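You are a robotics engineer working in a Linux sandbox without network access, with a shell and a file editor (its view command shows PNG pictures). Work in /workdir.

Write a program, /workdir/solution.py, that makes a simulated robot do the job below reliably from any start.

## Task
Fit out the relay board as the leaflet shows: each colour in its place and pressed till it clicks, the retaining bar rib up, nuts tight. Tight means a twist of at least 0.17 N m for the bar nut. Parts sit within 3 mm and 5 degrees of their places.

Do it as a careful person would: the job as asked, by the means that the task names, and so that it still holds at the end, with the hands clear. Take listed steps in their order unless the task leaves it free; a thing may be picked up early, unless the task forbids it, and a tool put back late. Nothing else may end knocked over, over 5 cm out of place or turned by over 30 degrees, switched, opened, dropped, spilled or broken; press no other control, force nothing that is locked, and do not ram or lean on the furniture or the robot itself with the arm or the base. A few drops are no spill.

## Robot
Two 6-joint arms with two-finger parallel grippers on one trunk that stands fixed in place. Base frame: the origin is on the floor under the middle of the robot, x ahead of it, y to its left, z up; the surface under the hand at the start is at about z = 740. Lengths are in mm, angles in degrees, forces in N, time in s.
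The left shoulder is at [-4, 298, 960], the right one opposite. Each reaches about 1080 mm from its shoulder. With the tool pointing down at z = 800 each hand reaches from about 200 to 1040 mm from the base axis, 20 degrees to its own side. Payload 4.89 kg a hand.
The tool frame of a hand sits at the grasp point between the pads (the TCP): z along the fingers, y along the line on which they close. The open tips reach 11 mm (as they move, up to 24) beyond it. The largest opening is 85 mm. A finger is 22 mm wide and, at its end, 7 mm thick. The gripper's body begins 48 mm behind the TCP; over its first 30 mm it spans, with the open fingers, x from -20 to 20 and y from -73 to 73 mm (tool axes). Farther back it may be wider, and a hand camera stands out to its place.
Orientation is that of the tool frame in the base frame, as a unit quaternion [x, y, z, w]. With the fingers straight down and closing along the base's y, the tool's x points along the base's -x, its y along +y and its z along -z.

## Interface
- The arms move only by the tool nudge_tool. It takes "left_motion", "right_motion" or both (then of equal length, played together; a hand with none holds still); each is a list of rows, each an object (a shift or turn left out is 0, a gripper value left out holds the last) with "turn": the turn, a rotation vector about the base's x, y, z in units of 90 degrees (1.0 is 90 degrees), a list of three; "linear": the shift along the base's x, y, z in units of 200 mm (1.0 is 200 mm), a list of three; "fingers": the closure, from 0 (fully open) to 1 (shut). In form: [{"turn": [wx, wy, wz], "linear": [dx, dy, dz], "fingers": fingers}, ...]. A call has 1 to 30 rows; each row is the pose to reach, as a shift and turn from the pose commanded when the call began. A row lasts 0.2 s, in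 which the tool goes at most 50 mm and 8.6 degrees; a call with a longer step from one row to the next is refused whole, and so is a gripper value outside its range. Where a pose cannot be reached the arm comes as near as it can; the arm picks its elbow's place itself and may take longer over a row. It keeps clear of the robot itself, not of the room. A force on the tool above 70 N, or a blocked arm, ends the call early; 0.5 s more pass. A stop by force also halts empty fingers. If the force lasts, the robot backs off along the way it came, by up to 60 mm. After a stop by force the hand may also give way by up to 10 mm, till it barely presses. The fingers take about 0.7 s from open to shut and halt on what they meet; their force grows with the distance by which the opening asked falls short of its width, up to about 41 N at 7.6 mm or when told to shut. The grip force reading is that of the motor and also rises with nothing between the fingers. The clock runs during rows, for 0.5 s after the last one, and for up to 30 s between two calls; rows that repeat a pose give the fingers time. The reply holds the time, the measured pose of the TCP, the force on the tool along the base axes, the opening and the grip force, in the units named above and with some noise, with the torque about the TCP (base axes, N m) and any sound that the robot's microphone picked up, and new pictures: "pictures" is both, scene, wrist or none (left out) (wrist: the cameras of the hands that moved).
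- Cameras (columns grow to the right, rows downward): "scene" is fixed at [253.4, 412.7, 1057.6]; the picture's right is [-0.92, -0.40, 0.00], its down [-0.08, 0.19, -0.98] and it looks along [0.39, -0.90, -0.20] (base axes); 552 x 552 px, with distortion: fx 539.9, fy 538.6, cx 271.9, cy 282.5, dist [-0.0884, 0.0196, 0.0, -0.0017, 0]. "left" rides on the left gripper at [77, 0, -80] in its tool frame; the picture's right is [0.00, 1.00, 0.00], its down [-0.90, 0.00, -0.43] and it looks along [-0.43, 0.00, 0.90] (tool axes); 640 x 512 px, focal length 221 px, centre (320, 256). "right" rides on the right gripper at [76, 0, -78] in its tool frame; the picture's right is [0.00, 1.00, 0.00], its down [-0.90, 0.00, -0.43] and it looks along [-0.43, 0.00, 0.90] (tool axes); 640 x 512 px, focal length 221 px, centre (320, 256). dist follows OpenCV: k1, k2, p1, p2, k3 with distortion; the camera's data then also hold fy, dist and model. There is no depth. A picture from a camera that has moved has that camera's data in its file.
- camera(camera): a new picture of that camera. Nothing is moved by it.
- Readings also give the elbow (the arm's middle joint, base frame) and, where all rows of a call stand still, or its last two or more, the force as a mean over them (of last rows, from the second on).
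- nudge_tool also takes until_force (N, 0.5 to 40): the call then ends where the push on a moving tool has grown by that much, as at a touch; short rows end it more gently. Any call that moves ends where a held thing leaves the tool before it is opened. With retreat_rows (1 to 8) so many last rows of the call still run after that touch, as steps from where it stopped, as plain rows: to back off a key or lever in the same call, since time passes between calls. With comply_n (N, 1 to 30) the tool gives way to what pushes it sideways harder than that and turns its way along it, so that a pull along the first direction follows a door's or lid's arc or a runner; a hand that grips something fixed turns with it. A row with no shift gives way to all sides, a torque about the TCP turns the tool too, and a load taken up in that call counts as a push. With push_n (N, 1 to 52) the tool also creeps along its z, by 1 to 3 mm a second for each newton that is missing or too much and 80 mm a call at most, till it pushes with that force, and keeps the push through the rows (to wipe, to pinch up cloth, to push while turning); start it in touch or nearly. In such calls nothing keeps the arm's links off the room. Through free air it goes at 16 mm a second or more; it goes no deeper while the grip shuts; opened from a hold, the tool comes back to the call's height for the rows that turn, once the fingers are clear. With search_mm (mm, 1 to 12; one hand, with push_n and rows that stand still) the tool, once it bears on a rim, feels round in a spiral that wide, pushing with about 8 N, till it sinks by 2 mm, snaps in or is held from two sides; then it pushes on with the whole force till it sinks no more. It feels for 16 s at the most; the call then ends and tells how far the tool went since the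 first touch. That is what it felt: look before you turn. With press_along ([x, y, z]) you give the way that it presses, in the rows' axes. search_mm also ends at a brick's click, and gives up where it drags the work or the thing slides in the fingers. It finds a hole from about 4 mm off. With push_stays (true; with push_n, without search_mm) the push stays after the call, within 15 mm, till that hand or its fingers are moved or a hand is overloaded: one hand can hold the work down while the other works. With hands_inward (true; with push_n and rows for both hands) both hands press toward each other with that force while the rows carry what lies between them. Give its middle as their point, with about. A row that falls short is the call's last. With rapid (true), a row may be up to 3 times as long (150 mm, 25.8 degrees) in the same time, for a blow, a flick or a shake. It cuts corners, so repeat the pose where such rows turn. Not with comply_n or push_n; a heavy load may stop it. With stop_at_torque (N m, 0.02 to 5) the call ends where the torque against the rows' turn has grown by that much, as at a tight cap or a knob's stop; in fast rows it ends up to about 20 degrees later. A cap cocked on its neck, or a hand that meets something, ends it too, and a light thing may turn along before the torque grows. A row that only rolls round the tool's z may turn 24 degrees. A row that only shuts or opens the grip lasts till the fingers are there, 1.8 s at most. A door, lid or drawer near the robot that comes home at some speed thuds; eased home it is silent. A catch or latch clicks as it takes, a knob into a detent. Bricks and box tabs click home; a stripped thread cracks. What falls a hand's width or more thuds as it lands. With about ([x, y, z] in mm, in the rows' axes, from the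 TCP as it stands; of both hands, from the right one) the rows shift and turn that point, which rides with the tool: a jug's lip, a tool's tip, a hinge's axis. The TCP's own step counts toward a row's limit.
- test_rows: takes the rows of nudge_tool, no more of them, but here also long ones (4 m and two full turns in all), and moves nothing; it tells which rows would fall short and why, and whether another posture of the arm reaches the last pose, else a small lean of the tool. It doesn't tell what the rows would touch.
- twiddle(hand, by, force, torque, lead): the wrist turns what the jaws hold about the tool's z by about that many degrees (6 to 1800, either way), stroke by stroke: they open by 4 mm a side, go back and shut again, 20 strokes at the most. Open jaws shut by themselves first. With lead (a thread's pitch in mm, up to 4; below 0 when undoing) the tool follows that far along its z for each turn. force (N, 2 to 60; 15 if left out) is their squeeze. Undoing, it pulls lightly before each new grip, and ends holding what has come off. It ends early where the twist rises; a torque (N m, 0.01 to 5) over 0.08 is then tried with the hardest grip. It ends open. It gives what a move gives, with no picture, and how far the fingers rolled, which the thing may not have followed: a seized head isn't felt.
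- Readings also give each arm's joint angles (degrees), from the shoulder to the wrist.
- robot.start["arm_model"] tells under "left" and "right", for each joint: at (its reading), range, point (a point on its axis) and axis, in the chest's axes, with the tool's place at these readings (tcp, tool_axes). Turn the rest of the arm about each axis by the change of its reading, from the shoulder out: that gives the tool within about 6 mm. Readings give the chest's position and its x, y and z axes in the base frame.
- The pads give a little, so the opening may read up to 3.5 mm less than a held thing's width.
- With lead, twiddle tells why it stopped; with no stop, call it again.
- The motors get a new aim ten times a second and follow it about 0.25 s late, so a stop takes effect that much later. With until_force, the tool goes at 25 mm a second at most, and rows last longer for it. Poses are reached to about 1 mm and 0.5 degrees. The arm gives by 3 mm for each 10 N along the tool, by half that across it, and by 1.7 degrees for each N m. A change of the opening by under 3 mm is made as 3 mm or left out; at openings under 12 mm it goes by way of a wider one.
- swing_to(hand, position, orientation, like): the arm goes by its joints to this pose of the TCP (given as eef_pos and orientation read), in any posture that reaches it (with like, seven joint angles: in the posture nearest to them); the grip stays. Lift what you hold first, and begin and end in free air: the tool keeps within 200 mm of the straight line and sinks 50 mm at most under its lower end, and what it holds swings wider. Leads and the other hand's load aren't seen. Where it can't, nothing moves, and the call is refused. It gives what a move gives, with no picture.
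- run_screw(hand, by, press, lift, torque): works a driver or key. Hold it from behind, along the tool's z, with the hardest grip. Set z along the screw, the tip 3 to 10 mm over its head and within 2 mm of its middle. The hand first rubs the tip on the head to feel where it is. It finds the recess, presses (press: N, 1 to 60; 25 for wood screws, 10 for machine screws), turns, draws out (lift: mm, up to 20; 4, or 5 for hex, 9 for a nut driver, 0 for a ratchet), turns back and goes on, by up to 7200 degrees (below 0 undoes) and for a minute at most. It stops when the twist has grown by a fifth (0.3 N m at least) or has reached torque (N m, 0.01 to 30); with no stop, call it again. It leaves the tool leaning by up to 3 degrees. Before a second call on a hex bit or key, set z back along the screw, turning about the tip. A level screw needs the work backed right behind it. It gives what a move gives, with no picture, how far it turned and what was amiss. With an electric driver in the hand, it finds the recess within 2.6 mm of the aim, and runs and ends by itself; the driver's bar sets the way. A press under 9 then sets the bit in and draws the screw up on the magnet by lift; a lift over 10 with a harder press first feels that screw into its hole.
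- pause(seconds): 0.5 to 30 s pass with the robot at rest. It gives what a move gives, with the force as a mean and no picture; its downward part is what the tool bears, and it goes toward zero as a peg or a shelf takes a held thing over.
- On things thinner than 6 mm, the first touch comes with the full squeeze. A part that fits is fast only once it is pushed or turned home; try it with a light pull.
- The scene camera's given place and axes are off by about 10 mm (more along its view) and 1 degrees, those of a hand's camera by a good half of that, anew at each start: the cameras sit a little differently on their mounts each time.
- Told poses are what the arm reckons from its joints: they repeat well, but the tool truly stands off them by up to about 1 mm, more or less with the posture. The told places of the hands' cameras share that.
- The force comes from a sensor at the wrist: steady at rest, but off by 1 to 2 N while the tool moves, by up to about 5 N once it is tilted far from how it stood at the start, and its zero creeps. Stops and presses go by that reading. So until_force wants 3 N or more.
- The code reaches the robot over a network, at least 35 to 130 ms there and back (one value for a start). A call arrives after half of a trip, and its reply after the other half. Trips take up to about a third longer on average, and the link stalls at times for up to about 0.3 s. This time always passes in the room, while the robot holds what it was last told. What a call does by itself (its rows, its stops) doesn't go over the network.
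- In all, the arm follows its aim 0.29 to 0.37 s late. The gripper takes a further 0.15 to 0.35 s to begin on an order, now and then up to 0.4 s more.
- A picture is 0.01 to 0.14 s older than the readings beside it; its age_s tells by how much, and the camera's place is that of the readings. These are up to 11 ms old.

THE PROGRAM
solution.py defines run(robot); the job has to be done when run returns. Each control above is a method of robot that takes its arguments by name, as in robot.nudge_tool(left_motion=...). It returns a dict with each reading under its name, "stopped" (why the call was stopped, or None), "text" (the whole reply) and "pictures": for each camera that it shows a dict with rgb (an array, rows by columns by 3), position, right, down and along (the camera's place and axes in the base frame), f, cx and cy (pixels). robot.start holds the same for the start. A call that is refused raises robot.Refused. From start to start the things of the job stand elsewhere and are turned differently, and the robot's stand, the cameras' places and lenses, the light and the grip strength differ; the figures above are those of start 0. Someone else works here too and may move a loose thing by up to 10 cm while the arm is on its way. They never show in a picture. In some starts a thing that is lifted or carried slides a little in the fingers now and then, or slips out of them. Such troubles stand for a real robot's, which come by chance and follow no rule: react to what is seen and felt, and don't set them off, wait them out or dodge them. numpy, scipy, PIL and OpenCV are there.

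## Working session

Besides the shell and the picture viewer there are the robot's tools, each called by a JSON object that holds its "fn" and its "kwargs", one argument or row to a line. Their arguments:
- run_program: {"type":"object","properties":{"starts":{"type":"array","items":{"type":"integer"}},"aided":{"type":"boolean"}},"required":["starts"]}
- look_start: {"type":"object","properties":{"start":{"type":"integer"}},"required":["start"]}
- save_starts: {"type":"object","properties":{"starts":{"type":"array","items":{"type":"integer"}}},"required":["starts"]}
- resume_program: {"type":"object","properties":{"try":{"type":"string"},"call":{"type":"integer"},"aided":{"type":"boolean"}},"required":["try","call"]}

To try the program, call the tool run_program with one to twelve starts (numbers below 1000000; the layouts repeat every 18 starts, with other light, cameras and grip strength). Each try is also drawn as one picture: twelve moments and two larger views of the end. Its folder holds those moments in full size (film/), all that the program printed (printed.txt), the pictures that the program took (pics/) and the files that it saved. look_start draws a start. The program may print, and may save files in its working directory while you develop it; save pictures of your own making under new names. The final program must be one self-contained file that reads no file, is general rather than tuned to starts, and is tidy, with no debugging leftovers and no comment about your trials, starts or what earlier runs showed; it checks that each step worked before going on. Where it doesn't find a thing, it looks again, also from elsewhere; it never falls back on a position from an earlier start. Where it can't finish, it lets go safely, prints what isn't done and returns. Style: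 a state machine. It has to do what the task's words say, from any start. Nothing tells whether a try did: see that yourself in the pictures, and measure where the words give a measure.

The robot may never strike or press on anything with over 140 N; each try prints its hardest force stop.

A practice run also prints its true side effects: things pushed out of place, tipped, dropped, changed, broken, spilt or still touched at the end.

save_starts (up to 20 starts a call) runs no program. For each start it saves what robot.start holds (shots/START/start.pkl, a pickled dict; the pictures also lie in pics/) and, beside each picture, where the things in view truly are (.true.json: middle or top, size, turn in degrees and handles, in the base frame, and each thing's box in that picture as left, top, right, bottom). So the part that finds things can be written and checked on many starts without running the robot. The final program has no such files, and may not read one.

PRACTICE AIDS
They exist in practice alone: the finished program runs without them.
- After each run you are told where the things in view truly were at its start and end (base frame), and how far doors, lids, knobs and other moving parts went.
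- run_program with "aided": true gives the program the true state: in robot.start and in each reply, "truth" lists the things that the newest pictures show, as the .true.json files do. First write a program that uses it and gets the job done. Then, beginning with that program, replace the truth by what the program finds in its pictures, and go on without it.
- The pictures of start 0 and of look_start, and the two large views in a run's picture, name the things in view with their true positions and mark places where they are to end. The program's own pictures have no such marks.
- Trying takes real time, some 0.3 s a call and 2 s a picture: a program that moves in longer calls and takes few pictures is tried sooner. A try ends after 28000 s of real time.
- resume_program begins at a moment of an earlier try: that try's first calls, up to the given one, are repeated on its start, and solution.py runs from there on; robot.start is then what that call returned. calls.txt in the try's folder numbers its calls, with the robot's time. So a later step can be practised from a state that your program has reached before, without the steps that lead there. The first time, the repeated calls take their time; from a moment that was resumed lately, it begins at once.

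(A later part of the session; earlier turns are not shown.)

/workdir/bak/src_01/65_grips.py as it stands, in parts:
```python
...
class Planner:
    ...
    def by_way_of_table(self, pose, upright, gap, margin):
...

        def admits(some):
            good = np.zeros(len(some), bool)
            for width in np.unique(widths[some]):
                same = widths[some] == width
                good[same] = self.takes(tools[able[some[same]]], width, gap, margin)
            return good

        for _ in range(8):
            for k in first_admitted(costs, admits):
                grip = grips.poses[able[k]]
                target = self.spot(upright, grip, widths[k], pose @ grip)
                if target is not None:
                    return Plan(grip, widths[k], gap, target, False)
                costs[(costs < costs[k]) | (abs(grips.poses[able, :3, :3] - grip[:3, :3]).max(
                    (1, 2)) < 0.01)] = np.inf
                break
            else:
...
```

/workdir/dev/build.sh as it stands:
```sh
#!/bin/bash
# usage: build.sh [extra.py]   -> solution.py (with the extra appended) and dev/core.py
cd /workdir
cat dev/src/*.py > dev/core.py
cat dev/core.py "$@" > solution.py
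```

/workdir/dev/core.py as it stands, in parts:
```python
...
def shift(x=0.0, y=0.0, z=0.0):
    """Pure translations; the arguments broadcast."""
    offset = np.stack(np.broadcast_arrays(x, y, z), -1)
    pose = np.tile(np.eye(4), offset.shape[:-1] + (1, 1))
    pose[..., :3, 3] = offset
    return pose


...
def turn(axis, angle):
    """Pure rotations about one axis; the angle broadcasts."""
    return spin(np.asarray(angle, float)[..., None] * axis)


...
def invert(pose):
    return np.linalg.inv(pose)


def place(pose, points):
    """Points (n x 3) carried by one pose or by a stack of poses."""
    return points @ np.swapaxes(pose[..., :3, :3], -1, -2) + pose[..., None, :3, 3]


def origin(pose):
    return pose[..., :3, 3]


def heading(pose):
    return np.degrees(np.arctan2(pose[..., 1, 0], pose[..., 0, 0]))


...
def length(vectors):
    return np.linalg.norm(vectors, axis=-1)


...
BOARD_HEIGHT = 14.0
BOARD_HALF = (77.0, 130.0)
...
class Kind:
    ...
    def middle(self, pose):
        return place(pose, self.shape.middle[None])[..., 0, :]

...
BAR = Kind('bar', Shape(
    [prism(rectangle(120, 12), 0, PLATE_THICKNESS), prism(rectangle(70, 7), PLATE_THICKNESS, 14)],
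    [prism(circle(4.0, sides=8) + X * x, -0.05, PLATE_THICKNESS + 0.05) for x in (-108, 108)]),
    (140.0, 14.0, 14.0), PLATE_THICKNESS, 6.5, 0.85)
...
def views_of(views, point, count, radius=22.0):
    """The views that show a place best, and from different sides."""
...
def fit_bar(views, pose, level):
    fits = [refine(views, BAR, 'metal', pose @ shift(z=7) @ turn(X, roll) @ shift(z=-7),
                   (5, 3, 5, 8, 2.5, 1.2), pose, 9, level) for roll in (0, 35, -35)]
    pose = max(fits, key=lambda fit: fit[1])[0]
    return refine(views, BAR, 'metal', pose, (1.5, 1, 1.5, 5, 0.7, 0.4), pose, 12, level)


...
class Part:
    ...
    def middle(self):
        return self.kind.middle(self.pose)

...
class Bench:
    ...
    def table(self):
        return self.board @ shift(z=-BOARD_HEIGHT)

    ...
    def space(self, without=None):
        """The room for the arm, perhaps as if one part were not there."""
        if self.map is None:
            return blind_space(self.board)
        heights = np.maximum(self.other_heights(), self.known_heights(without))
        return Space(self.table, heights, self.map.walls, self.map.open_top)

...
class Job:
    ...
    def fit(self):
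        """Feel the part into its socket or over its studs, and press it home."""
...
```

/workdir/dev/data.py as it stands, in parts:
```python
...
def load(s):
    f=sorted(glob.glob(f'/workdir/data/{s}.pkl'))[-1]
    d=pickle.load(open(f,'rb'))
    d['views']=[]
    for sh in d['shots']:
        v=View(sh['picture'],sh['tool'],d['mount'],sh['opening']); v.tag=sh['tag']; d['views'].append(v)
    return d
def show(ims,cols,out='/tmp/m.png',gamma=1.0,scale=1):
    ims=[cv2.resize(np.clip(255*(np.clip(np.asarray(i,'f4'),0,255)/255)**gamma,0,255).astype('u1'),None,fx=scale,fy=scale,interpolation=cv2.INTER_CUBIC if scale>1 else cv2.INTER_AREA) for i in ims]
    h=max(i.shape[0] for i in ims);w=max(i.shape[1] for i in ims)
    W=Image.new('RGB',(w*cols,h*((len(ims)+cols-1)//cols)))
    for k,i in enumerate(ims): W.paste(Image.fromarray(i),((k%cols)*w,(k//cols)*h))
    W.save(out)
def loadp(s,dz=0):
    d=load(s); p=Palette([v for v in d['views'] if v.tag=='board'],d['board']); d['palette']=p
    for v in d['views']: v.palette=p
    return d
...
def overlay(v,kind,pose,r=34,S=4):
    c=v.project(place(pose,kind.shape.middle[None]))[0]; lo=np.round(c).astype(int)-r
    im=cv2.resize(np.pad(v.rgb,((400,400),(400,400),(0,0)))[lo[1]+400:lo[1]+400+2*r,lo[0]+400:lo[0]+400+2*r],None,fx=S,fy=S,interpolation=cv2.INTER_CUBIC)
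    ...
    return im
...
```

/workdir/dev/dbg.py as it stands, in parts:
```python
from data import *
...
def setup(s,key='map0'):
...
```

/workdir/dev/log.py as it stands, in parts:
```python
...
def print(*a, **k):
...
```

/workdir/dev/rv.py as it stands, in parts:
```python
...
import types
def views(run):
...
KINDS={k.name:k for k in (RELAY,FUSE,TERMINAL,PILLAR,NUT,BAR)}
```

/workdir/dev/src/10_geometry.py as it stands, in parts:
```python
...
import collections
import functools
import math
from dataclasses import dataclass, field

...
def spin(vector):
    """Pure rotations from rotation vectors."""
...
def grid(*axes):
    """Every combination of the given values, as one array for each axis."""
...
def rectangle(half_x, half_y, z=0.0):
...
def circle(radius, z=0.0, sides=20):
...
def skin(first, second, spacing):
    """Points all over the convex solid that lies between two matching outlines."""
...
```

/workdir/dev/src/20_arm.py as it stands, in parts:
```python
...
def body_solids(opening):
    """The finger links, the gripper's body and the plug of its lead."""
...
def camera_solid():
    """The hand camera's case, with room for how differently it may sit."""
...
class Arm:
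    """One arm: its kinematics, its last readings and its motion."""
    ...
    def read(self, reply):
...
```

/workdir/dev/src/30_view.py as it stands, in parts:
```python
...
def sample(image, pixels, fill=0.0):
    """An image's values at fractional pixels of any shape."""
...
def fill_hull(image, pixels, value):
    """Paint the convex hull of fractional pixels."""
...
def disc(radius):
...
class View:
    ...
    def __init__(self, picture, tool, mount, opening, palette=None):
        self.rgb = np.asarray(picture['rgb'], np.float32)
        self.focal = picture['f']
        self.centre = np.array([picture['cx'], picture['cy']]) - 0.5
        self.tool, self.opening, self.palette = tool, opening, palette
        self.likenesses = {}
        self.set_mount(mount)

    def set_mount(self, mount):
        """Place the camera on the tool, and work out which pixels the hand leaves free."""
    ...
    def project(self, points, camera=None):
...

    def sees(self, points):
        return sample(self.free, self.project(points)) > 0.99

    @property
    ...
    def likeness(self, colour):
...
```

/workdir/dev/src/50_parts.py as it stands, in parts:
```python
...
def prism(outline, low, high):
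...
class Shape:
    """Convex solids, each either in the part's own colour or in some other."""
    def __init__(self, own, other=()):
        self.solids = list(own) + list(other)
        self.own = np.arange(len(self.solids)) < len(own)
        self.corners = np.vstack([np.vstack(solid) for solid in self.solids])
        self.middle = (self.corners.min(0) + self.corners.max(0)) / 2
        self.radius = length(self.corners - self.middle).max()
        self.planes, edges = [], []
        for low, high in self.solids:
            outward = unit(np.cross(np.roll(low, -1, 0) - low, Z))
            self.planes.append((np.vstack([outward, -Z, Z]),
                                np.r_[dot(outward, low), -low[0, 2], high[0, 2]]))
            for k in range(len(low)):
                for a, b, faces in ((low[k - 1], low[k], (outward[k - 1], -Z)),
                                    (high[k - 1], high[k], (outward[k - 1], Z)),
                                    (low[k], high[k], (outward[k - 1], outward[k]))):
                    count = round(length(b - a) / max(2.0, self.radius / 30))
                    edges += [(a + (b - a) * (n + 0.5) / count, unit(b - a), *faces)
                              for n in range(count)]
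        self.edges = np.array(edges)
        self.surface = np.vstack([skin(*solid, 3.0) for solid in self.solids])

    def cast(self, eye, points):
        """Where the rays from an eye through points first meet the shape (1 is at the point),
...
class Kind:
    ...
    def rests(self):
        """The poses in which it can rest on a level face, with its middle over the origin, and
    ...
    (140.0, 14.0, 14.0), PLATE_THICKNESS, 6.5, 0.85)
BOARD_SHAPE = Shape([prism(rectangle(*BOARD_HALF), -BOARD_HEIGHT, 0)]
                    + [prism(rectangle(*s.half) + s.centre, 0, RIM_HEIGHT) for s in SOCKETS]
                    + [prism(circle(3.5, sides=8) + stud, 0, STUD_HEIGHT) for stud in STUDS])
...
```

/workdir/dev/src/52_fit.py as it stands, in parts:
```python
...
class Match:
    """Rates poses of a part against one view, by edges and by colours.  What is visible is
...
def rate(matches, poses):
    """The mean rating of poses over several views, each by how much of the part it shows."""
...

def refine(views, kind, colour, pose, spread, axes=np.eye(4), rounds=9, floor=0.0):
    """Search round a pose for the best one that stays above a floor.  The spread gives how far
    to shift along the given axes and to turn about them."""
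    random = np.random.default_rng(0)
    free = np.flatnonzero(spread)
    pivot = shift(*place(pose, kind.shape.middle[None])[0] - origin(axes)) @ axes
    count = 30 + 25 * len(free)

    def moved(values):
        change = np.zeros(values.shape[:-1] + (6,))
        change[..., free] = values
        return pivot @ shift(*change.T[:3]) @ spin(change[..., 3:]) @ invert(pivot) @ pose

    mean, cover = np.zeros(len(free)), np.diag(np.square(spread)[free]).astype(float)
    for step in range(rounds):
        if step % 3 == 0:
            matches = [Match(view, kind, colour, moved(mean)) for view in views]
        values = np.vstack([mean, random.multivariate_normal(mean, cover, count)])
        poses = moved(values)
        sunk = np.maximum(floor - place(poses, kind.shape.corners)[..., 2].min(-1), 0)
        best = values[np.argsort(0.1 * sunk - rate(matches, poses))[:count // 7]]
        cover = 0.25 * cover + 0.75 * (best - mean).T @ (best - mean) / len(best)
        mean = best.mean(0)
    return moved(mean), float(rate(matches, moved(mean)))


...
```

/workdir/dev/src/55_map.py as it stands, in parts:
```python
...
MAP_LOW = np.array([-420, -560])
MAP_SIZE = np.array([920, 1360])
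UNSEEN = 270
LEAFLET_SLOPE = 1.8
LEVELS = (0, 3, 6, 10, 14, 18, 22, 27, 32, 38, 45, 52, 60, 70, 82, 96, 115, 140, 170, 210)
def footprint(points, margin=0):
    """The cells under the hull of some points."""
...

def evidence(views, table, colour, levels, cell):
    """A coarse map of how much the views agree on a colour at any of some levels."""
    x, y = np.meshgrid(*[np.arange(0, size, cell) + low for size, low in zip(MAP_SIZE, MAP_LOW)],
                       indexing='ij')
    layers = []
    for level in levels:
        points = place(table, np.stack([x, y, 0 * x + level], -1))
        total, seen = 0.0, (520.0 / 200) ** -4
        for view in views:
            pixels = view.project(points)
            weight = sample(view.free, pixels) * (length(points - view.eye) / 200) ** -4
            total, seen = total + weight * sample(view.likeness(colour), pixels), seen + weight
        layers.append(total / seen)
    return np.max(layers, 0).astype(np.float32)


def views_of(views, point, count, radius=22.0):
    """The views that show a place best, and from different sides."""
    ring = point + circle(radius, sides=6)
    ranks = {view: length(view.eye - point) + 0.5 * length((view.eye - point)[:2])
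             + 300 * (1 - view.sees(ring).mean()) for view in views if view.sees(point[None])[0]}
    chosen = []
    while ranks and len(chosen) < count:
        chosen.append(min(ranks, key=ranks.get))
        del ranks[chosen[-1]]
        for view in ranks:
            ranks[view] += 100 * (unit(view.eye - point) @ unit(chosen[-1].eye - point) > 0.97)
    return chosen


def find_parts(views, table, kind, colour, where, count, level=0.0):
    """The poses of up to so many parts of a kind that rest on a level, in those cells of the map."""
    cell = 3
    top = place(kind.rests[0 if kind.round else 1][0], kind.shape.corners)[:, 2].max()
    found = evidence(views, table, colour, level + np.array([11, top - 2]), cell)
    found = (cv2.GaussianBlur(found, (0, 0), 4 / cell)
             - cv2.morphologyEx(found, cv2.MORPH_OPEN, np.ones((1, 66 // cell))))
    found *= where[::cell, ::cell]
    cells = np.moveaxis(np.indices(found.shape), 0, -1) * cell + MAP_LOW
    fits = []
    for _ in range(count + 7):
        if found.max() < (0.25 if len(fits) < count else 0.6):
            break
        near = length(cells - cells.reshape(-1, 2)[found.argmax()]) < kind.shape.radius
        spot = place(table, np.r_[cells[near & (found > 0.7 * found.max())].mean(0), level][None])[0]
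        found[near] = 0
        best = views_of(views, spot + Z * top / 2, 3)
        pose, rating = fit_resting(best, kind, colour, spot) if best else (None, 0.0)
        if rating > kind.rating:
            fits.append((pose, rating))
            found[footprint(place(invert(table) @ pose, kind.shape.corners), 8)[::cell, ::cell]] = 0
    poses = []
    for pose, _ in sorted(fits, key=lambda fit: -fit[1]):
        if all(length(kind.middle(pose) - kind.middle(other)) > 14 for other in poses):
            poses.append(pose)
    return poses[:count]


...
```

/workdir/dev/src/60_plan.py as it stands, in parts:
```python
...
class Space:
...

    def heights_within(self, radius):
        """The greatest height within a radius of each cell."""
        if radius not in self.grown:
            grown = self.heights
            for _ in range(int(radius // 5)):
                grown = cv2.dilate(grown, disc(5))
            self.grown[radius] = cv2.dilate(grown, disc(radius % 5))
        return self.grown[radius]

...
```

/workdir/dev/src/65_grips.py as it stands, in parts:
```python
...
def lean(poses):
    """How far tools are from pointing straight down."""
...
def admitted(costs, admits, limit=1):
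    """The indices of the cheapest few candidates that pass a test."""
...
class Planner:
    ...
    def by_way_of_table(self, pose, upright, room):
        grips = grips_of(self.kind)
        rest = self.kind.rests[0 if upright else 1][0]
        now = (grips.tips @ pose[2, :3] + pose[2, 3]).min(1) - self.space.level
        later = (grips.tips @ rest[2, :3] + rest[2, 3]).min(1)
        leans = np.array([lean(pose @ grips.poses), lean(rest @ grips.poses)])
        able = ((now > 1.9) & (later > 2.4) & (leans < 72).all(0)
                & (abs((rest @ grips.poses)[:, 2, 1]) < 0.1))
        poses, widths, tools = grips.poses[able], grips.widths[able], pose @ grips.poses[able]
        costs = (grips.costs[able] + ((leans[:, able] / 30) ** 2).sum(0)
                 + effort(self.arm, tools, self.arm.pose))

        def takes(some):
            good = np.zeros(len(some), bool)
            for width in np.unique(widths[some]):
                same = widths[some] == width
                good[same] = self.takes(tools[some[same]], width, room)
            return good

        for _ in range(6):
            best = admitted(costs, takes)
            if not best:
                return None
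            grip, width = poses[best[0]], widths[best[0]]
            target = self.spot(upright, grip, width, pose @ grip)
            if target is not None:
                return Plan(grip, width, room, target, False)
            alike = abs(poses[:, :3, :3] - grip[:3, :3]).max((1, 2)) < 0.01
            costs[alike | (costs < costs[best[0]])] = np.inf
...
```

```bash
cd /workdir && cat > dev/ed.py <<'EOF'
def sub(f,a,b,n=1):
    p='/workdir/dev/src/'+f; s=open(p).read(); assert s.count(a)==n,(f,a,s.count(a)); open(p,'w').write(s.replace(a,b))
def between(f,a,b,new):
    """replace from start of a up to (not including) b"""
    p='/workdir/dev/src/'+f; s=open(p).read(); assert s.count(a)==1,(f,a,s.count(a)); i=s.index(a); j=s.index(b,i+1) if b else len(s)
    open(p,'w').write(s[:i]+new+s[j:])
EOF
dev/py - <<'EOF'
from ed import *
between('65_grips.py','''        now = (grips.tips @ pose[2, :3]''','''        poses, widths, tools =''','''        body = np.vstack([np.vstack(solid) for solid in body_solids(40) + [camera_solid()]])
        leans, able = [], abs((rest @ grips.poses)[:, 2, 1]) < 0.1
        for over_table in (shift(z=-self.space.level) @ pose, rest):
            tools = over_table @ grips.poses
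            leans.append(lean(tools))
            able &= ((place(over_table, grips.tips)[..., 2].min(1) > 2.2) & (leans[-1] < 72)
                     & ((tools[:, 2, :3] @ body.T).min(1) + tools[:, 2, 3] > 6.5))
''')
sub('65_grips.py','((leans[:, able] / 30) ** 2).sum(0)','((np.array(leans)[:, able] / 30) ** 2).sum(0)')
sub('65_grips.py','for _ in range(6):\n            best = admitted(costs, takes)','for _ in range(8):\n            best = admitted(costs, takes)')
EOF
dev/build.sh
(dev/py dev/plan_test.py 0 1 2 3 4 5 6 7 8 > /tmp/p1.txt 2>&1 & dev/py dev/plan_test.py 9 10 11 12 13 14 15 16 17 > /tmp/p2.txt 2>&1; wait); cat /tmp/p1.txt /tmp/p2.txt | sed 's/,w[0-9]*//g; s/ F |/|/g'
```

```text
0 |r S(30,60)|r S(30,60)|r S(40,50)|r S(30,60)|f S(25,65)|f S(25,65)|f S(25,65)|t S(25,65)|t L(0,0) S(25,65)|t L(0,0) S(25,65)|t S(35,55)|p|p|b|n|n F 24
1 bar aside: S(6,0) |r S(20,70)|r L(0,0) S(40,50)|r S(25,65)|r S(30,60)|f L(0,0) S(25,65)|f S(25,65)|f S(25,65)|t S(25,65)|t L(0,0) S(25,65)|t S(25,65)|t L(0,0) S(25,65)|p|p S(5,5)|b|n S(5,5)|n S(20,20) F 33
2 |r L(0,0) S(25,65)|r L(0,0) S(35,55)|r S(40,50)|r S(40,50)|f S(45,45)|f S(25,65)|f L(5,5) S(30,60)|t L(0,0) S(25,65)|t S(25,65)|t L(10,10) S(25,65)|t NONE@[ 125. -224.    8.] |p S(25,25)|p S(25,25)|b|n|n S(25,25) F 31
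3 |r S(30,60)|r S(25,65)|r L(0,0) S(40,50)|r S(40,50)|f S(25,65)|f L(0,0) S(25,65)|f Sn(25,65)|t Ln(0,0) S(25,65)|t S(25,65)|t L(0,0) S(25,65)|t L(5,5) S(25,65)|p|p|b|n|n F 26
4 |r S(40,50)|r S(40,50)|r S(30,60)|r S(30,60)|f S(25,65)|f S(25,65)|f S(25,65)|t S(25,65)|t L(0,0) S(25,65)|t L(0,0) S(25,65)|t S(25,65)|p|p|b|n|n S(10,10) F 24
5 |r S(30,60)|r S(25,65)|r L(50,50) [63] S(35,55)|r S(30,60)|f S(25,65)|f S(25,65)|f L(5,5) S(25,65)|t L(5,5) S(25,65)|t L(5,5) S(25,65)|t L(5,5) S(25,65)|t L(25,25) S(35,55) [69]|p|p|b|n|n S(10,10) F 28
6 |r L(0,0) S(40,50)|r S(35,55)|r S(30,60)|r S(40,50)|f L(0,0) S(25,65)|f S(25,65)|f S(25,65)|t L(0,0) S(25,65)|t S(25,65)|t S(25,65)|t S(25,65)|p|p|b NONE@[-167.  -80.   14.] |n|n F 24
7 |r S(40,50)|r S(30,60)|r S(25,65)|r S(30,60)|f S(25,65)|f S(25,65)|f L(5,5) S(25,65)|t L(0,0) S(25,65)|t L(0,0) S(25,65)|t S(25,65)|t L(15,15) S(25,65)|p|p|b|n S(5,5)|n S(25,25) F 27
8 |r S(25,65)|r S(40,50)|r S(30,60)|r S(40,50)|f Sn(45,45)|f S(25,65)|f S(25,65)|t L(5,5) S(25,65)|t S(30,60)|t Ln(0,0) S(25,65)|t S(25,65)|p|p|b|n|n S(10,10) F 24
9 |r L(0,0) S(40,50)|r S(35,55)|r S(30,60)|r S(40,50)|f S(25,65)|f S(40,50)|f S(25,65)|t S(25,65)|t S(25,65)|t S(25,65)|t L(20,20) S(25,65)|p|p S(10,10)|b Sn(41,15)|n|n F 29
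10 |r S(40,50)|r S(30,60)|r S(40,50)|r S(30,60)|f Sn(25,65)|f S(25,65)|f S(25,65)|t L(0,0) S(25,65)|t S(25,65)|t L(0,0) S(25,65)|t S(25,65)|p|p|b|n|n F 23
11 bar aside: S(14,0) |r S(40,50)|r S(25,65)|r S(30,60)|r S(40,50)|f L(0,0) S(25,65)|f S(25,65)|f S(25,65)|t S(30,60)|t S(25,65)|t S(25,65)|t L(5,5) S(25,65)|p|p|b|n|n F 26
12 |r L(0,0) S(30,60)|r S(40,50)|r S(40,50)|r L(0,0) S(30,60)|f S(25,65)|f S(25,65)|f L(0,0) S(25,65)|t S(25,65)|t S(25,65)|t S(25,65)|t S(25,65)|p|p S(5,5)|b|n|n F 26
13 |r L(20,20) S(40,50)|r S(40,50)|r S(40,50)|r S(40,50)|f S(25,65)|f S(25,65)|f S(25,65)|t S(25,65)|t L(0,0) S(25,65)|t Sn(25,65)|t L(0,0) S(25,65)|p|p|b|n|n F 23
14 |r S(40,50)|r S(40,50)|r L(5,5) S(40,50)|r S(40,50)|f L(0,0) S(25,65)|f L(0,0) S(25,65)|f S(25,65)|t S(45,45)|t S(25,65)|t S(25,65)|t L(10,10) S(25,65)|p|p|b|n|n F 25
15 bar aside: S(1,0) |r S(40,50)|r S(40,50)|r S(25,65)|r L(0,0) S(30,60)|f S(25,65)|f S(45,45)|f S(45,45)|t L(0,0) S(25,65)|t S(25,65)|t S(50,40)|t S(25,65)|p|p S(10,10)|b|n|n S(5,5) F 31
16 bar aside: S(2,0) |r S(30,60)|r S(25,65)|r S(40,50)|r L(0,0) S(30,60)|f Ln(5,5) S(25,65)|f S(25,65)|f S(25,65)|t L(5,5) S(25,65)|t L(0,0) S(25,65)|t L(5,5) S(25,65)|t S(25,65)|p|p|b|n|n F 28
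17 |r L(0,0) S(40,50)|r L(0,0) S(30,60)|r S(40,50)|r S(40,50)|f Sn(25,65)|f S(45,45)|f S(30,60)|t S(25,65)|t S(25,65)|t L(25,25) S(25,65)|t LT(5,5) S(25,65)|p|p|b S(2,0)|n|n F 29
```

```bash
cd /workdir && cat > dev/t2.py <<'EOF'
from dbg import *
ims=[]
for s in (6,9,17):
    arm,b,_=setup(s); bar=b.parts[0]; d=loadp(s); vs=views_of(d['views'],bar.middle,4,110)
    bar.pose,r=fit_bar(vs,bar.pose,b.level)
    L=invert(b.table)@bar.pose
    print(s,r,origin(L),L[:3,:3],'low',place(L,BAR.shape.corners)[:,2].min(), [ (t['centre'],t['size'],t['yaw']) for t in load(s)['truth'] if 'retain' in t['name']])
    ims+=[overlay(v,BAR,bar.pose,150,2) for v in vs[:2]]
show(ims,2,gamma=0.7,scale=0.8)
EOF
dev/py dev/t2.py
```

```text
6 1.002146083402749 [-161.92  -80.6     8.8 ] [[ 0.04 -0.68 -0.73]
 [ 1.    0.03  0.03]
 [ 0.   -0.73  0.68]] low 0.009384508272470171 [([513.0, -391.0, 753.0], [240.0, 24.0, 14.0], -92.0)]
9 0.9188034938547058 [ -31.78 -138.18    7.5 ] [[ 1.    0.02 -0.02]
 [-0.03  0.78 -0.62]
 [-0.    0.62  0.78]] low 0.023258497834612868 [([599.0, -453.0, 753.0], [240.0, 24.0, 14.0], -2.0)]
17 1.1859948966172578 [-167.85  -51.85    1.75] [[ 0.13 -0.99 -0.04]
 [ 0.99  0.13 -0.01]
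 [ 0.01 -0.04  1.  ]] low 0.025087952287574655 [([512.0, -363.0, 749.0], [240.0, 24.0, 14.0], 83.0)]
```

View /tmp/m.png

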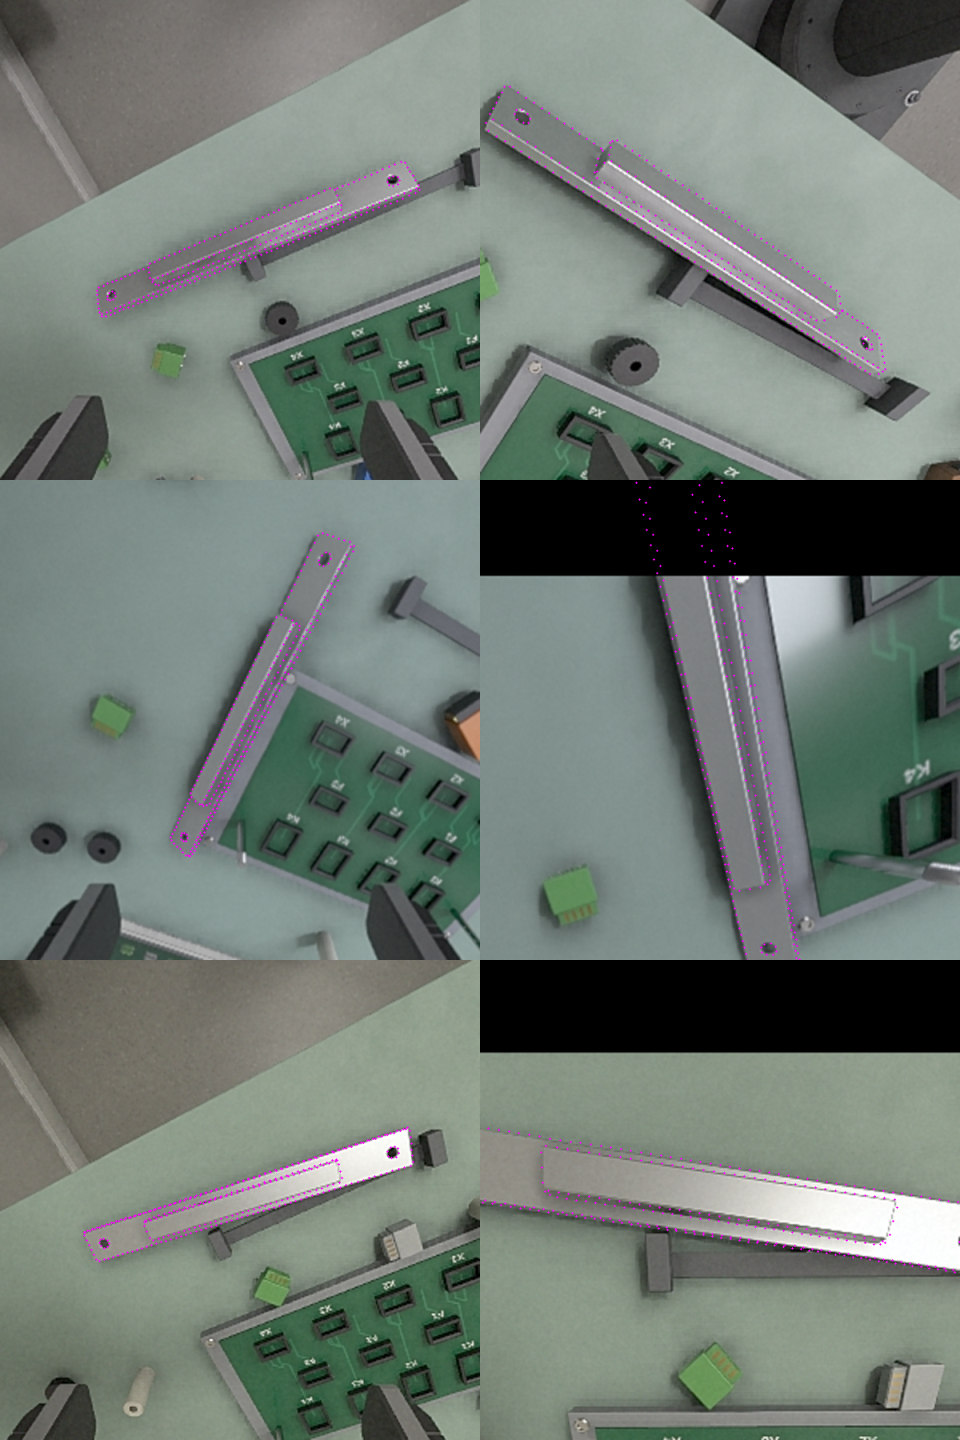

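```bash
cd /workdir && dev/py - <<'EOF'
from ed import *
sub('65_grips.py','body_solids(40) + [camera_solid()]','body_solids(0) + [camera_solid()]')
EOF
dev/build.sh; dev/py dev/plan_test.py 6 | sed 's/,w[0-9]*//g; s/ F |/|/g' &
cat > dev/t3.py <<'EOF'
from dbg import *
arm,b,robot=setup(2)
print(origin(b.board),heading(b.board),arm.hand,arm.shoulder)
for p in b.parts: print(p.kind.name,p.colour,place(invert(b.table),p.middle[None])[0].round(),length((p.middle-arm.shoulder)[:2]).round(),length((p.middle-Arm(robot,'right').shoulder)[:2]).round(), heading(invert(b.table)@p.pose@turn(Y,90)).round())
h=b.space().heights; im=cv2.applyColorMap(np.clip(h*4,0,255).astype('u1'),cv2.COLORMAP_JET)[::-1,::-1,::-1]
show([im[100:750,300:1300]],1)
EOF
dev/py dev/t3.py; wait
```

```text
[806.31 296.59 754.53] 44.977318847418466 left [ 59.9 419.9 959.9]
bar metal [-145.    1.   20.] 682.0 890.0 -14.0
relay orange [-208.   25.   10.] 634.0 827.0 38.0
relay orange [122. -40.  10.] 864.0 1158.0 91.0
nut black [-191.  -96.    8.] 754.0 852.0 -45.0
nut black [   1. -267.    8.] 986.0 1075.0 -45.0
terminal green [-192. -155.    8.] 809.0 861.0 132.0
terminal green [-16. 184.   8.] 605.0 1031.0 43.0
terminal green [ 125. -224.    8.] 1012.0 1185.0 -14.0
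terminal grey [ -54. -157.    8.] 863.0 997.0 140.0
pillar white [  82. -233.   23.] 995.0 1145.0 -45.0
pillar white [ 132. -168.   23.] 970.0 1182.0 -45.0
relay blue [117.  58.  10.] 789.0 1153.0 39.0
relay blue [-163.  213.   10.] 488.0 892.0 156.0
fuse brown [105. 344.   6.] 609.0 1185.0 -132.0
fuse red [ 47. 211.   6.] 633.0 1099.0 167.0
fuse yellow [-76. 183.   6.] 565.0 973.0 41.0
6 |r L(0,0) S(40,50)|r S(35,55)|r S(30,60)|r S(40,50)|f L(0,0) S(25,65)|f S(25,65)|f S(25,65)|t L(0,0) S(25,65)|t S(25,65)|t S(25,65)|t S(25,65)|p|p|b Sn(47,5)|n|n F 27
```

View /tmp/m.png

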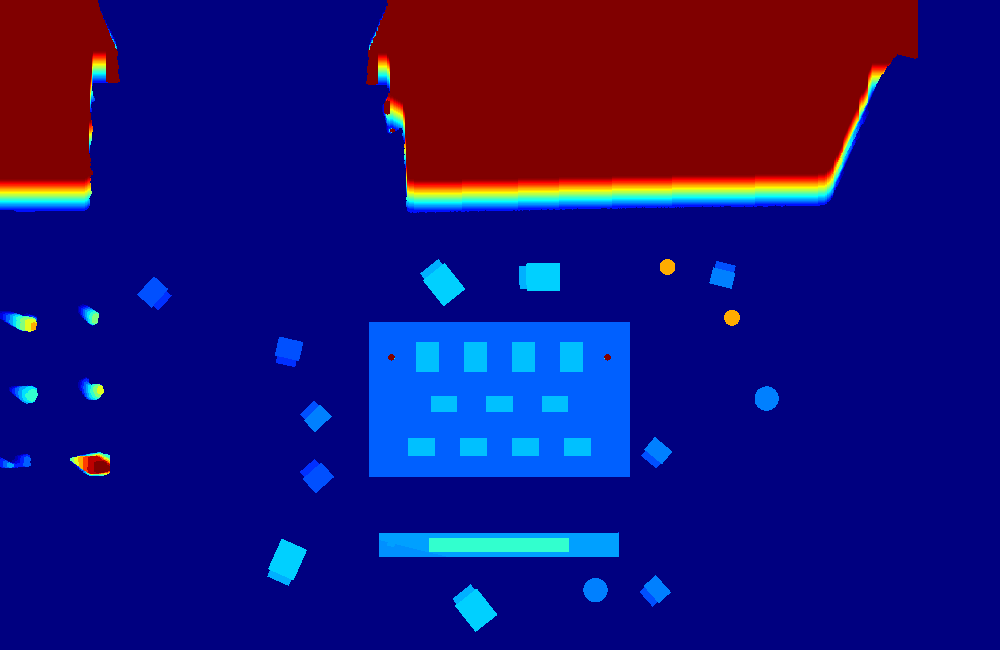

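```bash
cd /workdir && cat > dev/slides.py <<'EOF'
from rv import *
import sys
for run in sys.argv[1:]:
  print(run)
  for r in views(run):
    if r['state']!='carry' or not r['truth'] or not r['plan']: continue
    kind=KINDS[r['part'][0]]; pose=r['tool']@invert(r['plan']['grip']); mid=kind.middle(pose)
    ts=[t for t in r['truth'] if 'centre' in t]
    t=min(ts,key=lambda t:length(mid-t['centre']))
    e=(np.array(t['centre'])-mid)@r['tool'][:3,:3]
    if length(e)>float(__import__('os').environ.get('T',0)): print(f"{r['clock']:.0f} v{r['n']} {r['part'][1]} {kind.name} lean {lean(r['tool']):.0f} final {int(r['plan']['final'])} tool-frame err",e.round(1),t['size'],t['yaw'])
EOF
T=2.4 dev/py dev/slides.py 015_start0 015_start2 | head -50
```

```text
015_start0
972 v103 grey terminal lean 0 final 1 tool-frame err [-43.1  26.4  45.9] [25.0, 13.0, 27.0] 91.0
1017 v104 grey terminal lean 0 final 0 tool-frame err [ -26.8 -143.7   51.1] [23.0, 16.0, 24.0] -91.0
1046 v107 grey terminal lean 0 final 1 tool-frame err [-43.2  26.1  45.8] [25.0, 13.0, 27.0] 91.0
1095 v108 grey terminal lean 0 final 0 tool-frame err [ -27.3 -143.3   51.6] [23.0, 16.0, 24.0] -91.0
1123 v111 grey terminal lean 0 final 1 tool-frame err [-43.5  26.6  46.1] [25.0, 13.0, 27.0] 91.0
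1172 v112 grey terminal lean 0 final 0 tool-frame err [ -26.9 -143.3   50.7] [23.0, 16.0, 24.0] -91.0
1201 v115 grey terminal lean 0 final 1 tool-frame err [-43.4  26.6  46.2] [25.0, 13.0, 27.0] 91.0
1246 v116 grey terminal lean 0 final 0 tool-frame err [ -27.4 -142.9   50.7] [23.0, 16.0, 24.0] -91.0
1275 v119 grey terminal lean 0 final 1 tool-frame err [-43.5  26.5  46.8] [25.0, 13.0, 27.0] 91.0
1329 v120 grey terminal lean 0 final 0 tool-frame err [  3.1 150.   32.5] [25.0, 13.0, 27.0] -90.0
1353 v122 grey terminal lean 0 final 1 tool-frame err [-43.8  27.   46. ] [25.0, 13.0, 27.0] 91.0
1406 v123 grey terminal lean 0 final 0 tool-frame err [  2.1 149.9  32.6] [25.0, 13.0, 27.0] -90.0
015_start2
```

```bash
cd /workdir && T=0 dev/py dev/slides.py 015_start0 015_start2 | grep -v "grey terminal lean 0" | cut -c1-75 | head -60
```

```text
015_start0
105 v18 orange relay lean 60 final 0 tool-frame err [-0.1  0.1  0.8] [21.0,
191 v32 orange relay lean 0 final 1 tool-frame err [ 0.  -0.8 -0.5] [21.0, 
228 v35 blue relay lean 60 final 0 tool-frame err [1.1 0.7 0.4] [21.0, 28.0
256 v37 blue relay lean 0 final 1 tool-frame err [-0.8  1.1 -1.1] [21.0, 28
297 v40 blue relay lean 50 final 0 tool-frame err [-0.1 -0.  -0.3] [21.0, 2
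322 v42 blue relay lean 0 final 1 tool-frame err [-1.4  1.1 -1.2] [21.0, 28
364 v46 orange relay lean 70 final 0 tool-frame err [-1.5 -0.  -0.8] [21.0,
389 v48 orange relay lean 0 final 1 tool-frame err [ 0.1 -0.6 -0.9] [21.0, 
428 v51 red fuse lean 70 final 0 tool-frame err [ 0.3  0.9 -0.5] [25.0, 13.
456 v53 red fuse lean 0 final 1 tool-frame err [-2.1 -0.1 -1.1] [25.0, 13.0
554 v64 yellow fuse lean 0 final 0 tool-frame err [-1.2 -0.3 -1.1] [25.0, 1
583 v66 yellow fuse lean 70 final 0 tool-frame err [-1.8  0.6  1. ] [25.0, 
606 v68 yellow fuse lean 0 final 1 tool-frame err [-1.5 -0.1 -0.5] [25.0, 1
642 v71 brown fuse lean 70 final 0 tool-frame err [-1.3  0.9  0.4] [25.0, 1
667 v73 brown fuse lean 0 final 1 tool-frame err [-1.8  0.3 -1.1] [25.0, 13
706 v76 green terminal lean 70 final 0 tool-frame err [-1.7 -0.5  0.1] [23.
717 v77 green terminal lean 70 final 0 tool-frame err [-1.5 -0.  -0.1] [23.
741 v79 green terminal lean 0 final 1 tool-frame err [-1.5  0.3 -0.4] [23.0
777 v82 green terminal lean 0 final 0 tool-frame err [-1.3  1.2 -0.3] [23.0
808 v84 green terminal lean 70 final 0 tool-frame err [-1.1 -0.4 -0.4] [23.
834 v86 green terminal lean 0 final 1 tool-frame err [-1.5  0.3 -0.8] [23.0
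015_start2
106 v18 orange relay lean 0 final 0 tool-frame err [-0.8 -0.6  0.2] [21.0, 
137 v20 orange relay lean 70 final 0 tool-frame err [-0.7 -0.1  0.5] [21.0,
164 v22 orange relay lean 0 final 1 tool-frame err [-0.6  0.3  0.2] [21.0, 
202 v25 blue relay lean 0 final 0 tool-frame err [-0.3 -0.2 -0.1] [21.0, 28
232 v27 blue relay lean 50 final 0 tool-frame err [-0.5  0.4  0.9] [21.0, 2
258 v29 blue relay lean 1 final 1 tool-frame err [-0.8  0.1 -0.3] [21.0, 28
297 v32 blue relay lean 50 final 0 tool-frame err [-0.3 -0.3 -0.1] [21.0, 2
324 v34 blue relay lean 0 final 1 tool-frame err [ 0.1 -0.4  0.1] [21.0, 28
364 v37 orange relay lean 50 final 0 tool-frame err [ 0.3 -0.3  0.2] [21.0,
392 v39 orange relay lean 0 final 1 tool-frame err [-1.  -0.2 -0.4] [21.0, 
433 v42 red fuse lean 40 final 0 tool-frame err [-0.3  0.   0.6] [25.0, 13.
460 v44 red fuse lean 0 final 1 tool-frame err [-0.2  0.1 -1. ] [25.0, 13.0
502 v47 yellow fuse lean 70 final 0 tool-frame err [-0.5  0.1  0.3] [25.0, 
527 v49 yellow fuse lean 0 final 1 tool-frame err [-0.3  0.   0.6] [25.0, 1
568 v52 brown fuse lean 70 final 0 tool-frame err [-0.5 -0.6  0.3] [25.0, 1
597 v54 brown fuse lean 0 final 1 tool-frame err [-0.9 -0.4  0.3] [25.0, 13
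659 v60 green terminal lean 70 final 0 tool-frame err [-0.7  0.2  0.8] [23.
686 v62 green terminal lean 0 final 1 tool-frame err [-1.  -0.3 -0.1] [23.0
726 v65 green terminal lean 70 final 0 tool-frame err [-1.2 -0.4  0.6] [23.
751 v67 green terminal lean 0 final 1 tool-frame err [ 0.1 -0.   0.1] [23.0
822 v72 grey terminal lean 70 final 0 tool-frame err [-0.9  0.2  0.6] [23.0
889 v77 white pillar lean 30 final 0 tool-frame err [-0.6  0.2  0.1] [16.0,
923 v79 green terminal lean 40 final 0 tool-frame err [-0.1  0.2 -0.5] [23.
949 v81 green terminal lean 0 final 1 tool-frame err [-0.6  0.1  0.1] [23.0
983 v84 white pillar lean 0 final 1 tool-frame err [ 0.   0.3 -0. ] [16.0, 
1020 v87 white pillar lean 20 final 0 tool-frame err [ 0.3  0.3 -0.2] [16.0
1045 v89 white pillar lean 0 final 1 tool-frame err [-0.1 -0.1  0.2] [16.0,
1105 v95 metal bar lean 0 final 1 tool-frame err [ 0.2 -0.6 -0.4] [240.0, 2
1143 v98 black nut lean 0 final 1 tool-frame err [-0.4  0.4  0.1] [25.0, 25
1342 v101 black nut lean 20 final 0 tool-frame err [-1.3  0.2  0.2] [25.0, 
1368 v103 black nut lean 0 final 1 tool-frame err [-0.6  0.3 -0.3] [25.0, 2
```

```bash
cd /workdir && dev/py - <<'EOF'
from ed import *
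# ---- views
sub('30_view.py','''        self.likenesses = {}
        self.set_mount(mount)
''','''        self.likenesses = {}
        self.ranges = None
        self.set_mount(mount)
''')
sub('30_view.py','''    def sees(self, points):
        return sample(self.free, self.project(points)) > 0.99
''','''    def hide_behind(self, things):
        """From now on nothing is seen in or behind these things, each a shape with its pose."""
        ranges, rays = np.full(self.free.shape, 1e4, np.float32), self.rays
        for shape, pose in things:
            patch = np.zeros(self.free.shape, np.uint8)
            fill_hull(patch, self.project(place(pose, shape.corners)), 1)
            local = place(invert(pose), np.vstack([self.eye, self.eye + rays[patch > 0]]))
            depth = shape.cast(local[0], local[1:])[0]
            ranges[patch > 0] = np.minimum(ranges[patch > 0], np.where(depth > 0, depth, 1e4))
        self.ranges = cv2.erode(ranges, disc(1)) - 2

    def sees(self, points):
        pixels = self.project(points)
        seen = sample(self.free, pixels) > 0.99
        if self.ranges is not None:
            seen &= length(points - self.eye) < sample(self.ranges, np.round(pixels))
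        return seen
''')
# ---- shapes
sub('50_parts.py','''        self.surface = np.vstack([skin(*solid, 3.0) for solid in self.solids])
''','''        self.surface = np.vstack([skin(*solid, 3.0) for solid in self.solids])
        self.probes = np.vstack([self.corners, self.surface[::len(self.surface) // 60]])
''')
sub('50_parts.py','''BOARD_SHAPE = Shape([prism(rectangle(*BOARD_HALF), -BOARD_HEIGHT, 0)]
                    + [prism(''','''SLAB = Shape([prism(rectangle(*BOARD_HALF), -BOARD_HEIGHT, 0)])
BOARD_SHAPE = Shape(SLAB.solids
                    + [prism(''')
# ---- fits
between('52_fit.py','def refine(',None,'''def refine(views, kind, colour, pose, spread, axes=np.eye(4), rounds=9, ground=None):
    """Search round a pose for the best one that does not sink into the ground.  The spread gives
    how far to shift along the given axes and to turn about them."""
    random = np.random.default_rng(0)
    free = np.flatnonzero(spread)
    pivot = shift(*kind.middle(pose) - origin(axes)) @ axes
    count = 30 + 25 * len(free)

    def moved(values):
        change = np.zeros(values.shape[:-1] + (6,))
        change[..., free] = values
        return pivot @ shift(*change.T[:3]) @ spin(change[..., 3:]) @ invert(pivot) @ pose

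    def merit(poses):
        sunk = 0.0 if ground is None else ground.depth(place(poses, kind.shape.probes))
        return rate(matches, poses) - 0.1 * sunk

    mean, cover = np.zeros(len(free)), np.diag(np.square(spread)[free]).astype(float)
    for step in range(rounds):
        if step % 3 == 0:
            matches = [Match(view, kind, colour, moved(mean)) for view in views]
        values = np.vstack([mean, random.multivariate_normal(mean, cover, count)])
        best = values[np.argsort(-merit(moved(values)))[:count // 7]]
        cover = 0.25 * cover + 0.75 * (best - mean).T @ (best - mean) / len(best)
        mean = best.mean(0)
    return moved(mean), float(merit(moved(mean)))


def best_fit(fits):
    return max(fits, key=lambda fit: fit[1], default=(None, 0.0))


def flat_guesses(views, kind, colour, spot):
    """Poses of a part that rests flat near a spot, the best rated first."""
    x, y = grid(*[np.arange(-6.0, 7, 2)] * 2)
    guesses = []
    for rest, period in kind.rests:
        for yaw in np.arange(0, max(period, 1), 15):
            pose = shift(*spot) @ turn(Z, yaw) @ rest
            ratings = rate([Match(view, kind, colour, pose) for view in views], shift(x, y) @ pose)
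            best = ratings.argmax()
            guesses.append((shift(x[best], y[best]) @ pose, ratings[best]))
    return [pose for pose, _ in sorted(guesses, key=lambda guess: -guess[1])]


def refine_flat(views, kind, colour, pose, distance, angle, rounds=9):
    """Refine the pose of a part that rests flat."""
    turning = 0 if kind.round and abs(pose[2, 2]) > 0.9 else angle
    return refine(views, kind, colour, pose, (distance, distance, 0, 0, 0, turning), rounds=rounds)


def refine_freely(views, kind, colour, pose, distance, angle, ground, rounds=9):
    """Refine the pose of a part that may lie at any slant."""
    angles = (angle, angle / 6, angle / 6) if kind is BAR else (angle, angle, angle * (not kind.round))
    return refine(views, kind, colour, pose, (distance,) * 3 + angles, pose, rounds, ground)


def fit_flat(views, kind, colour, spot):
    """The best pose of a part that rests flat near a spot, and its rating."""
    pose, _ = best_fit(refine_flat(views[:2], kind, colour, guess, 1.5, 6, 4)
                       for guess in flat_guesses(views[:2], kind, colour, spot)[:5])
    return refine_flat(views, kind, colour, pose, 0.8, 2, 6)


def fit_freely(views, kind, colour, spot, ground):
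    """The best pose of a part that lies anyhow on the ground near a spot, and its rating."""
    guesses = [guess for level in ground.levels_near(spot)
               for guess in flat_guesses(views[:3], kind, colour, np.r_[spot[:2], level])[:6]]
    pose, _ = best_fit(refine_freely(views[:3], kind, colour, guess, 3, 13, ground) for guess in guesses)
    return refine_freely(views, kind, colour, pose, 1, 4, ground)
''')
# ---- map
between('55_map.py','def evidence(','def views_of(','''def evidence(views, table, colour, levels):
    """Coarse maps of how much the views agree on a colour at each of some levels."""
    layers = []
    for level in levels:
        points = place(table, np.dstack([COARSE, np.full(COARSE.shape[:2], level)]))
        total, seen = 0.0, (520.0 / 200) ** -4
        for view in views:
            weight = view.sees(points) * (length(points - view.eye) / 200) ** -4
            total = total + weight * sample(view.likeness(colour), view.project(points))
            seen = seen + weight
        layers.append(total / seen)
    return np.array(layers, np.float32)


def spots_in(found, reach):
    """Yields the middles of the blobs in a coarse map with their strength, the strongest first."""
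    while True:
        strength = found.max()
        near = length(COARSE - COARSE.reshape(-1, 2)[found.argmax()]) < reach
        if strength < 0.25:
            return
        spot = COARSE[near & (found > 0.7 * strength)].mean(0)
        found[near] = 0
        yield np.r_[spot, 0.0], strength


''')
between('55_map.py','def find_parts(',None,'''def blobs(found, where):
    """What stands out in a coarse map in blobs of a part's size, in those cells of the map."""
    wide = cv2.morphologyEx(found, cv2.MORPH_OPEN, np.ones((1, 66 // CELL)))
    return (cv2.GaussianBlur(found, (0, 0), 4 / CELL) - wide) * where[::CELL, ::CELL]


def find_flat(views, table, kind, colour, where, count):
    """The poses of up to so many parts of a kind that rest flat on the table."""
    top = place(kind.rests[0 if kind.round else 1][0], kind.shape.corners)[:, 2].max()
    found = blobs(evidence(views, table, colour, (11, top - 2)).max(0), where)
    fits = []
    for spot, strength in itertools.islice(spots_in(found, kind.shape.radius), count + 7):
        if len(fits) >= count and strength < 0.6:
            break
        spot = origin(table @ shift(*spot))
        best = views_of(views, spot + Z * top / 2, 3)
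        pose, rating = fit_flat(best, kind, colour, spot) if best else (None, 0.0)
        if rating > kind.rating:
            fits.append((pose, rating))
            found[footprint(place(invert(table) @ pose, kind.shape.corners), 8)[::CELL, ::CELL]] = 0
    poses = []
    for pose, _ in sorted(fits, key=lambda fit: -fit[1]):
        if all(length(kind.middle(pose) - kind.middle(other)) > 14 for other in poses):
            poses.append(pose)
    return poses[:count]


def find_stray(views, ground, kind, colour, where):
    """The likeliest pose of a part that may have fallen onto anything, and its rating."""
    levels = np.arange(10, 80, 8)
    above = levels[:, None, None] - ground.heights[::CELL, ::CELL]
    layers = evidence(views, ground.table, colour, levels) * ((above > 5) & (above < 30))
    fits = []
    for spot, _ in itertools.islice(spots_in(blobs(layers.max(0), where), kind.shape.radius), 6):
        spot = origin(ground.table @ shift(*spot))
        best = views_of(views, np.r_[spot[:2], ground.levels_near(spot)[-1] + 15], 3)
        fits += [fit_freely(best, kind, colour, spot, ground)] if best else []
        if best_fit(fits)[1] > kind.rating:
            break
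    return best_fit(fits)


def find_bar(views, ground, where):
    """The bar's pose and its rating.  It may rest at a slant, or rolled onto an edge."""
    half, fits = 45, []
    for level in (9, 30, 52):
        found = evidence(views, ground.table, 'metal', (level + 1, level + 13)).max(0)
        best, best_angle = np.zeros(found.shape), np.zeros(found.shape)
        for angle in np.arange(0.0, 180, 2):
            pattern = np.zeros((2 * half + 1,) * 2, np.float32)
            for outline, value in ((rectangle(130, 26), -0.4), (rectangle(118, 12), 1.0)):
                fill_hull(pattern, place(turn(Z, angle), outline)[:, 1::-1] / CELL + half, value)
            match = cv2.filter2D(found, -1, pattern / (pattern > 0).sum()) * where[::CELL, ::CELL]
            best_angle[match > best] = angle
            best = np.maximum(best, match)
        for _ in range(3):
            peak = np.unravel_index(best.argmax(), best.shape)
            if best[peak] < 0.2 or best_fit(fits)[1] > BAR.rating:
                break
            pose = ground.table @ shift(*COARSE[peak], level) @ turn(Z, best_angle[peak])
            fits.append(fit_bar(views_of(views, origin(pose), 5, 110), pose, ground))
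            best[length(COARSE - COARSE[peak]) < 40] = 0
        if best_fit(fits)[1] > BAR.rating:
            break
    return best_fit(fits)


def fit_bar(views, pose, ground):
    guesses = [pose @ shift(z=7) @ turn(X, roll) @ shift(z=-7) for roll in (0, 35, -35)]
    pose, _ = best_fit(refine(views, BAR, 'metal', guess, (5, 3, 5, 8, 2.5, 1.2), pose, 9, ground)
                       for guess in guesses)
    return refine(views, BAR, 'metal', pose, (1.5, 1, 1.5, 5, 0.7, 0.4), pose, 12, ground)
''')
sub('55_map.py','''UNSEEN = 270
''','''CELL = 3                 # of the coarse maps
COARSE = np.moveaxis(np.indices(MAP_SIZE), 0, -1)[::CELL, ::CELL] + MAP_LOW
UNSEEN = 270
''')
sub('10_geometry.py','import functools\n','import functools\nimport itertools\n')
sub('60_plan.py','''    def heights_within(self, radius):''','''    def depth(self, points):
        """How deep sets of points reach into things."""
        local, cells = self.cells(points)
        return np.maximum(self.heights[cells] - local[..., 2], 0).max(-1)

    def levels_near(self, spot):
        """The levels of the faces near a spot, from the lowest up."""
        heights = self.heights[self.cells(spot + circle(8))[1]]
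        return self.level + np.unique([heights.min(), heights.max()])

    def heights_within(self, radius):''')
EOF
```

```text
(no output)
```

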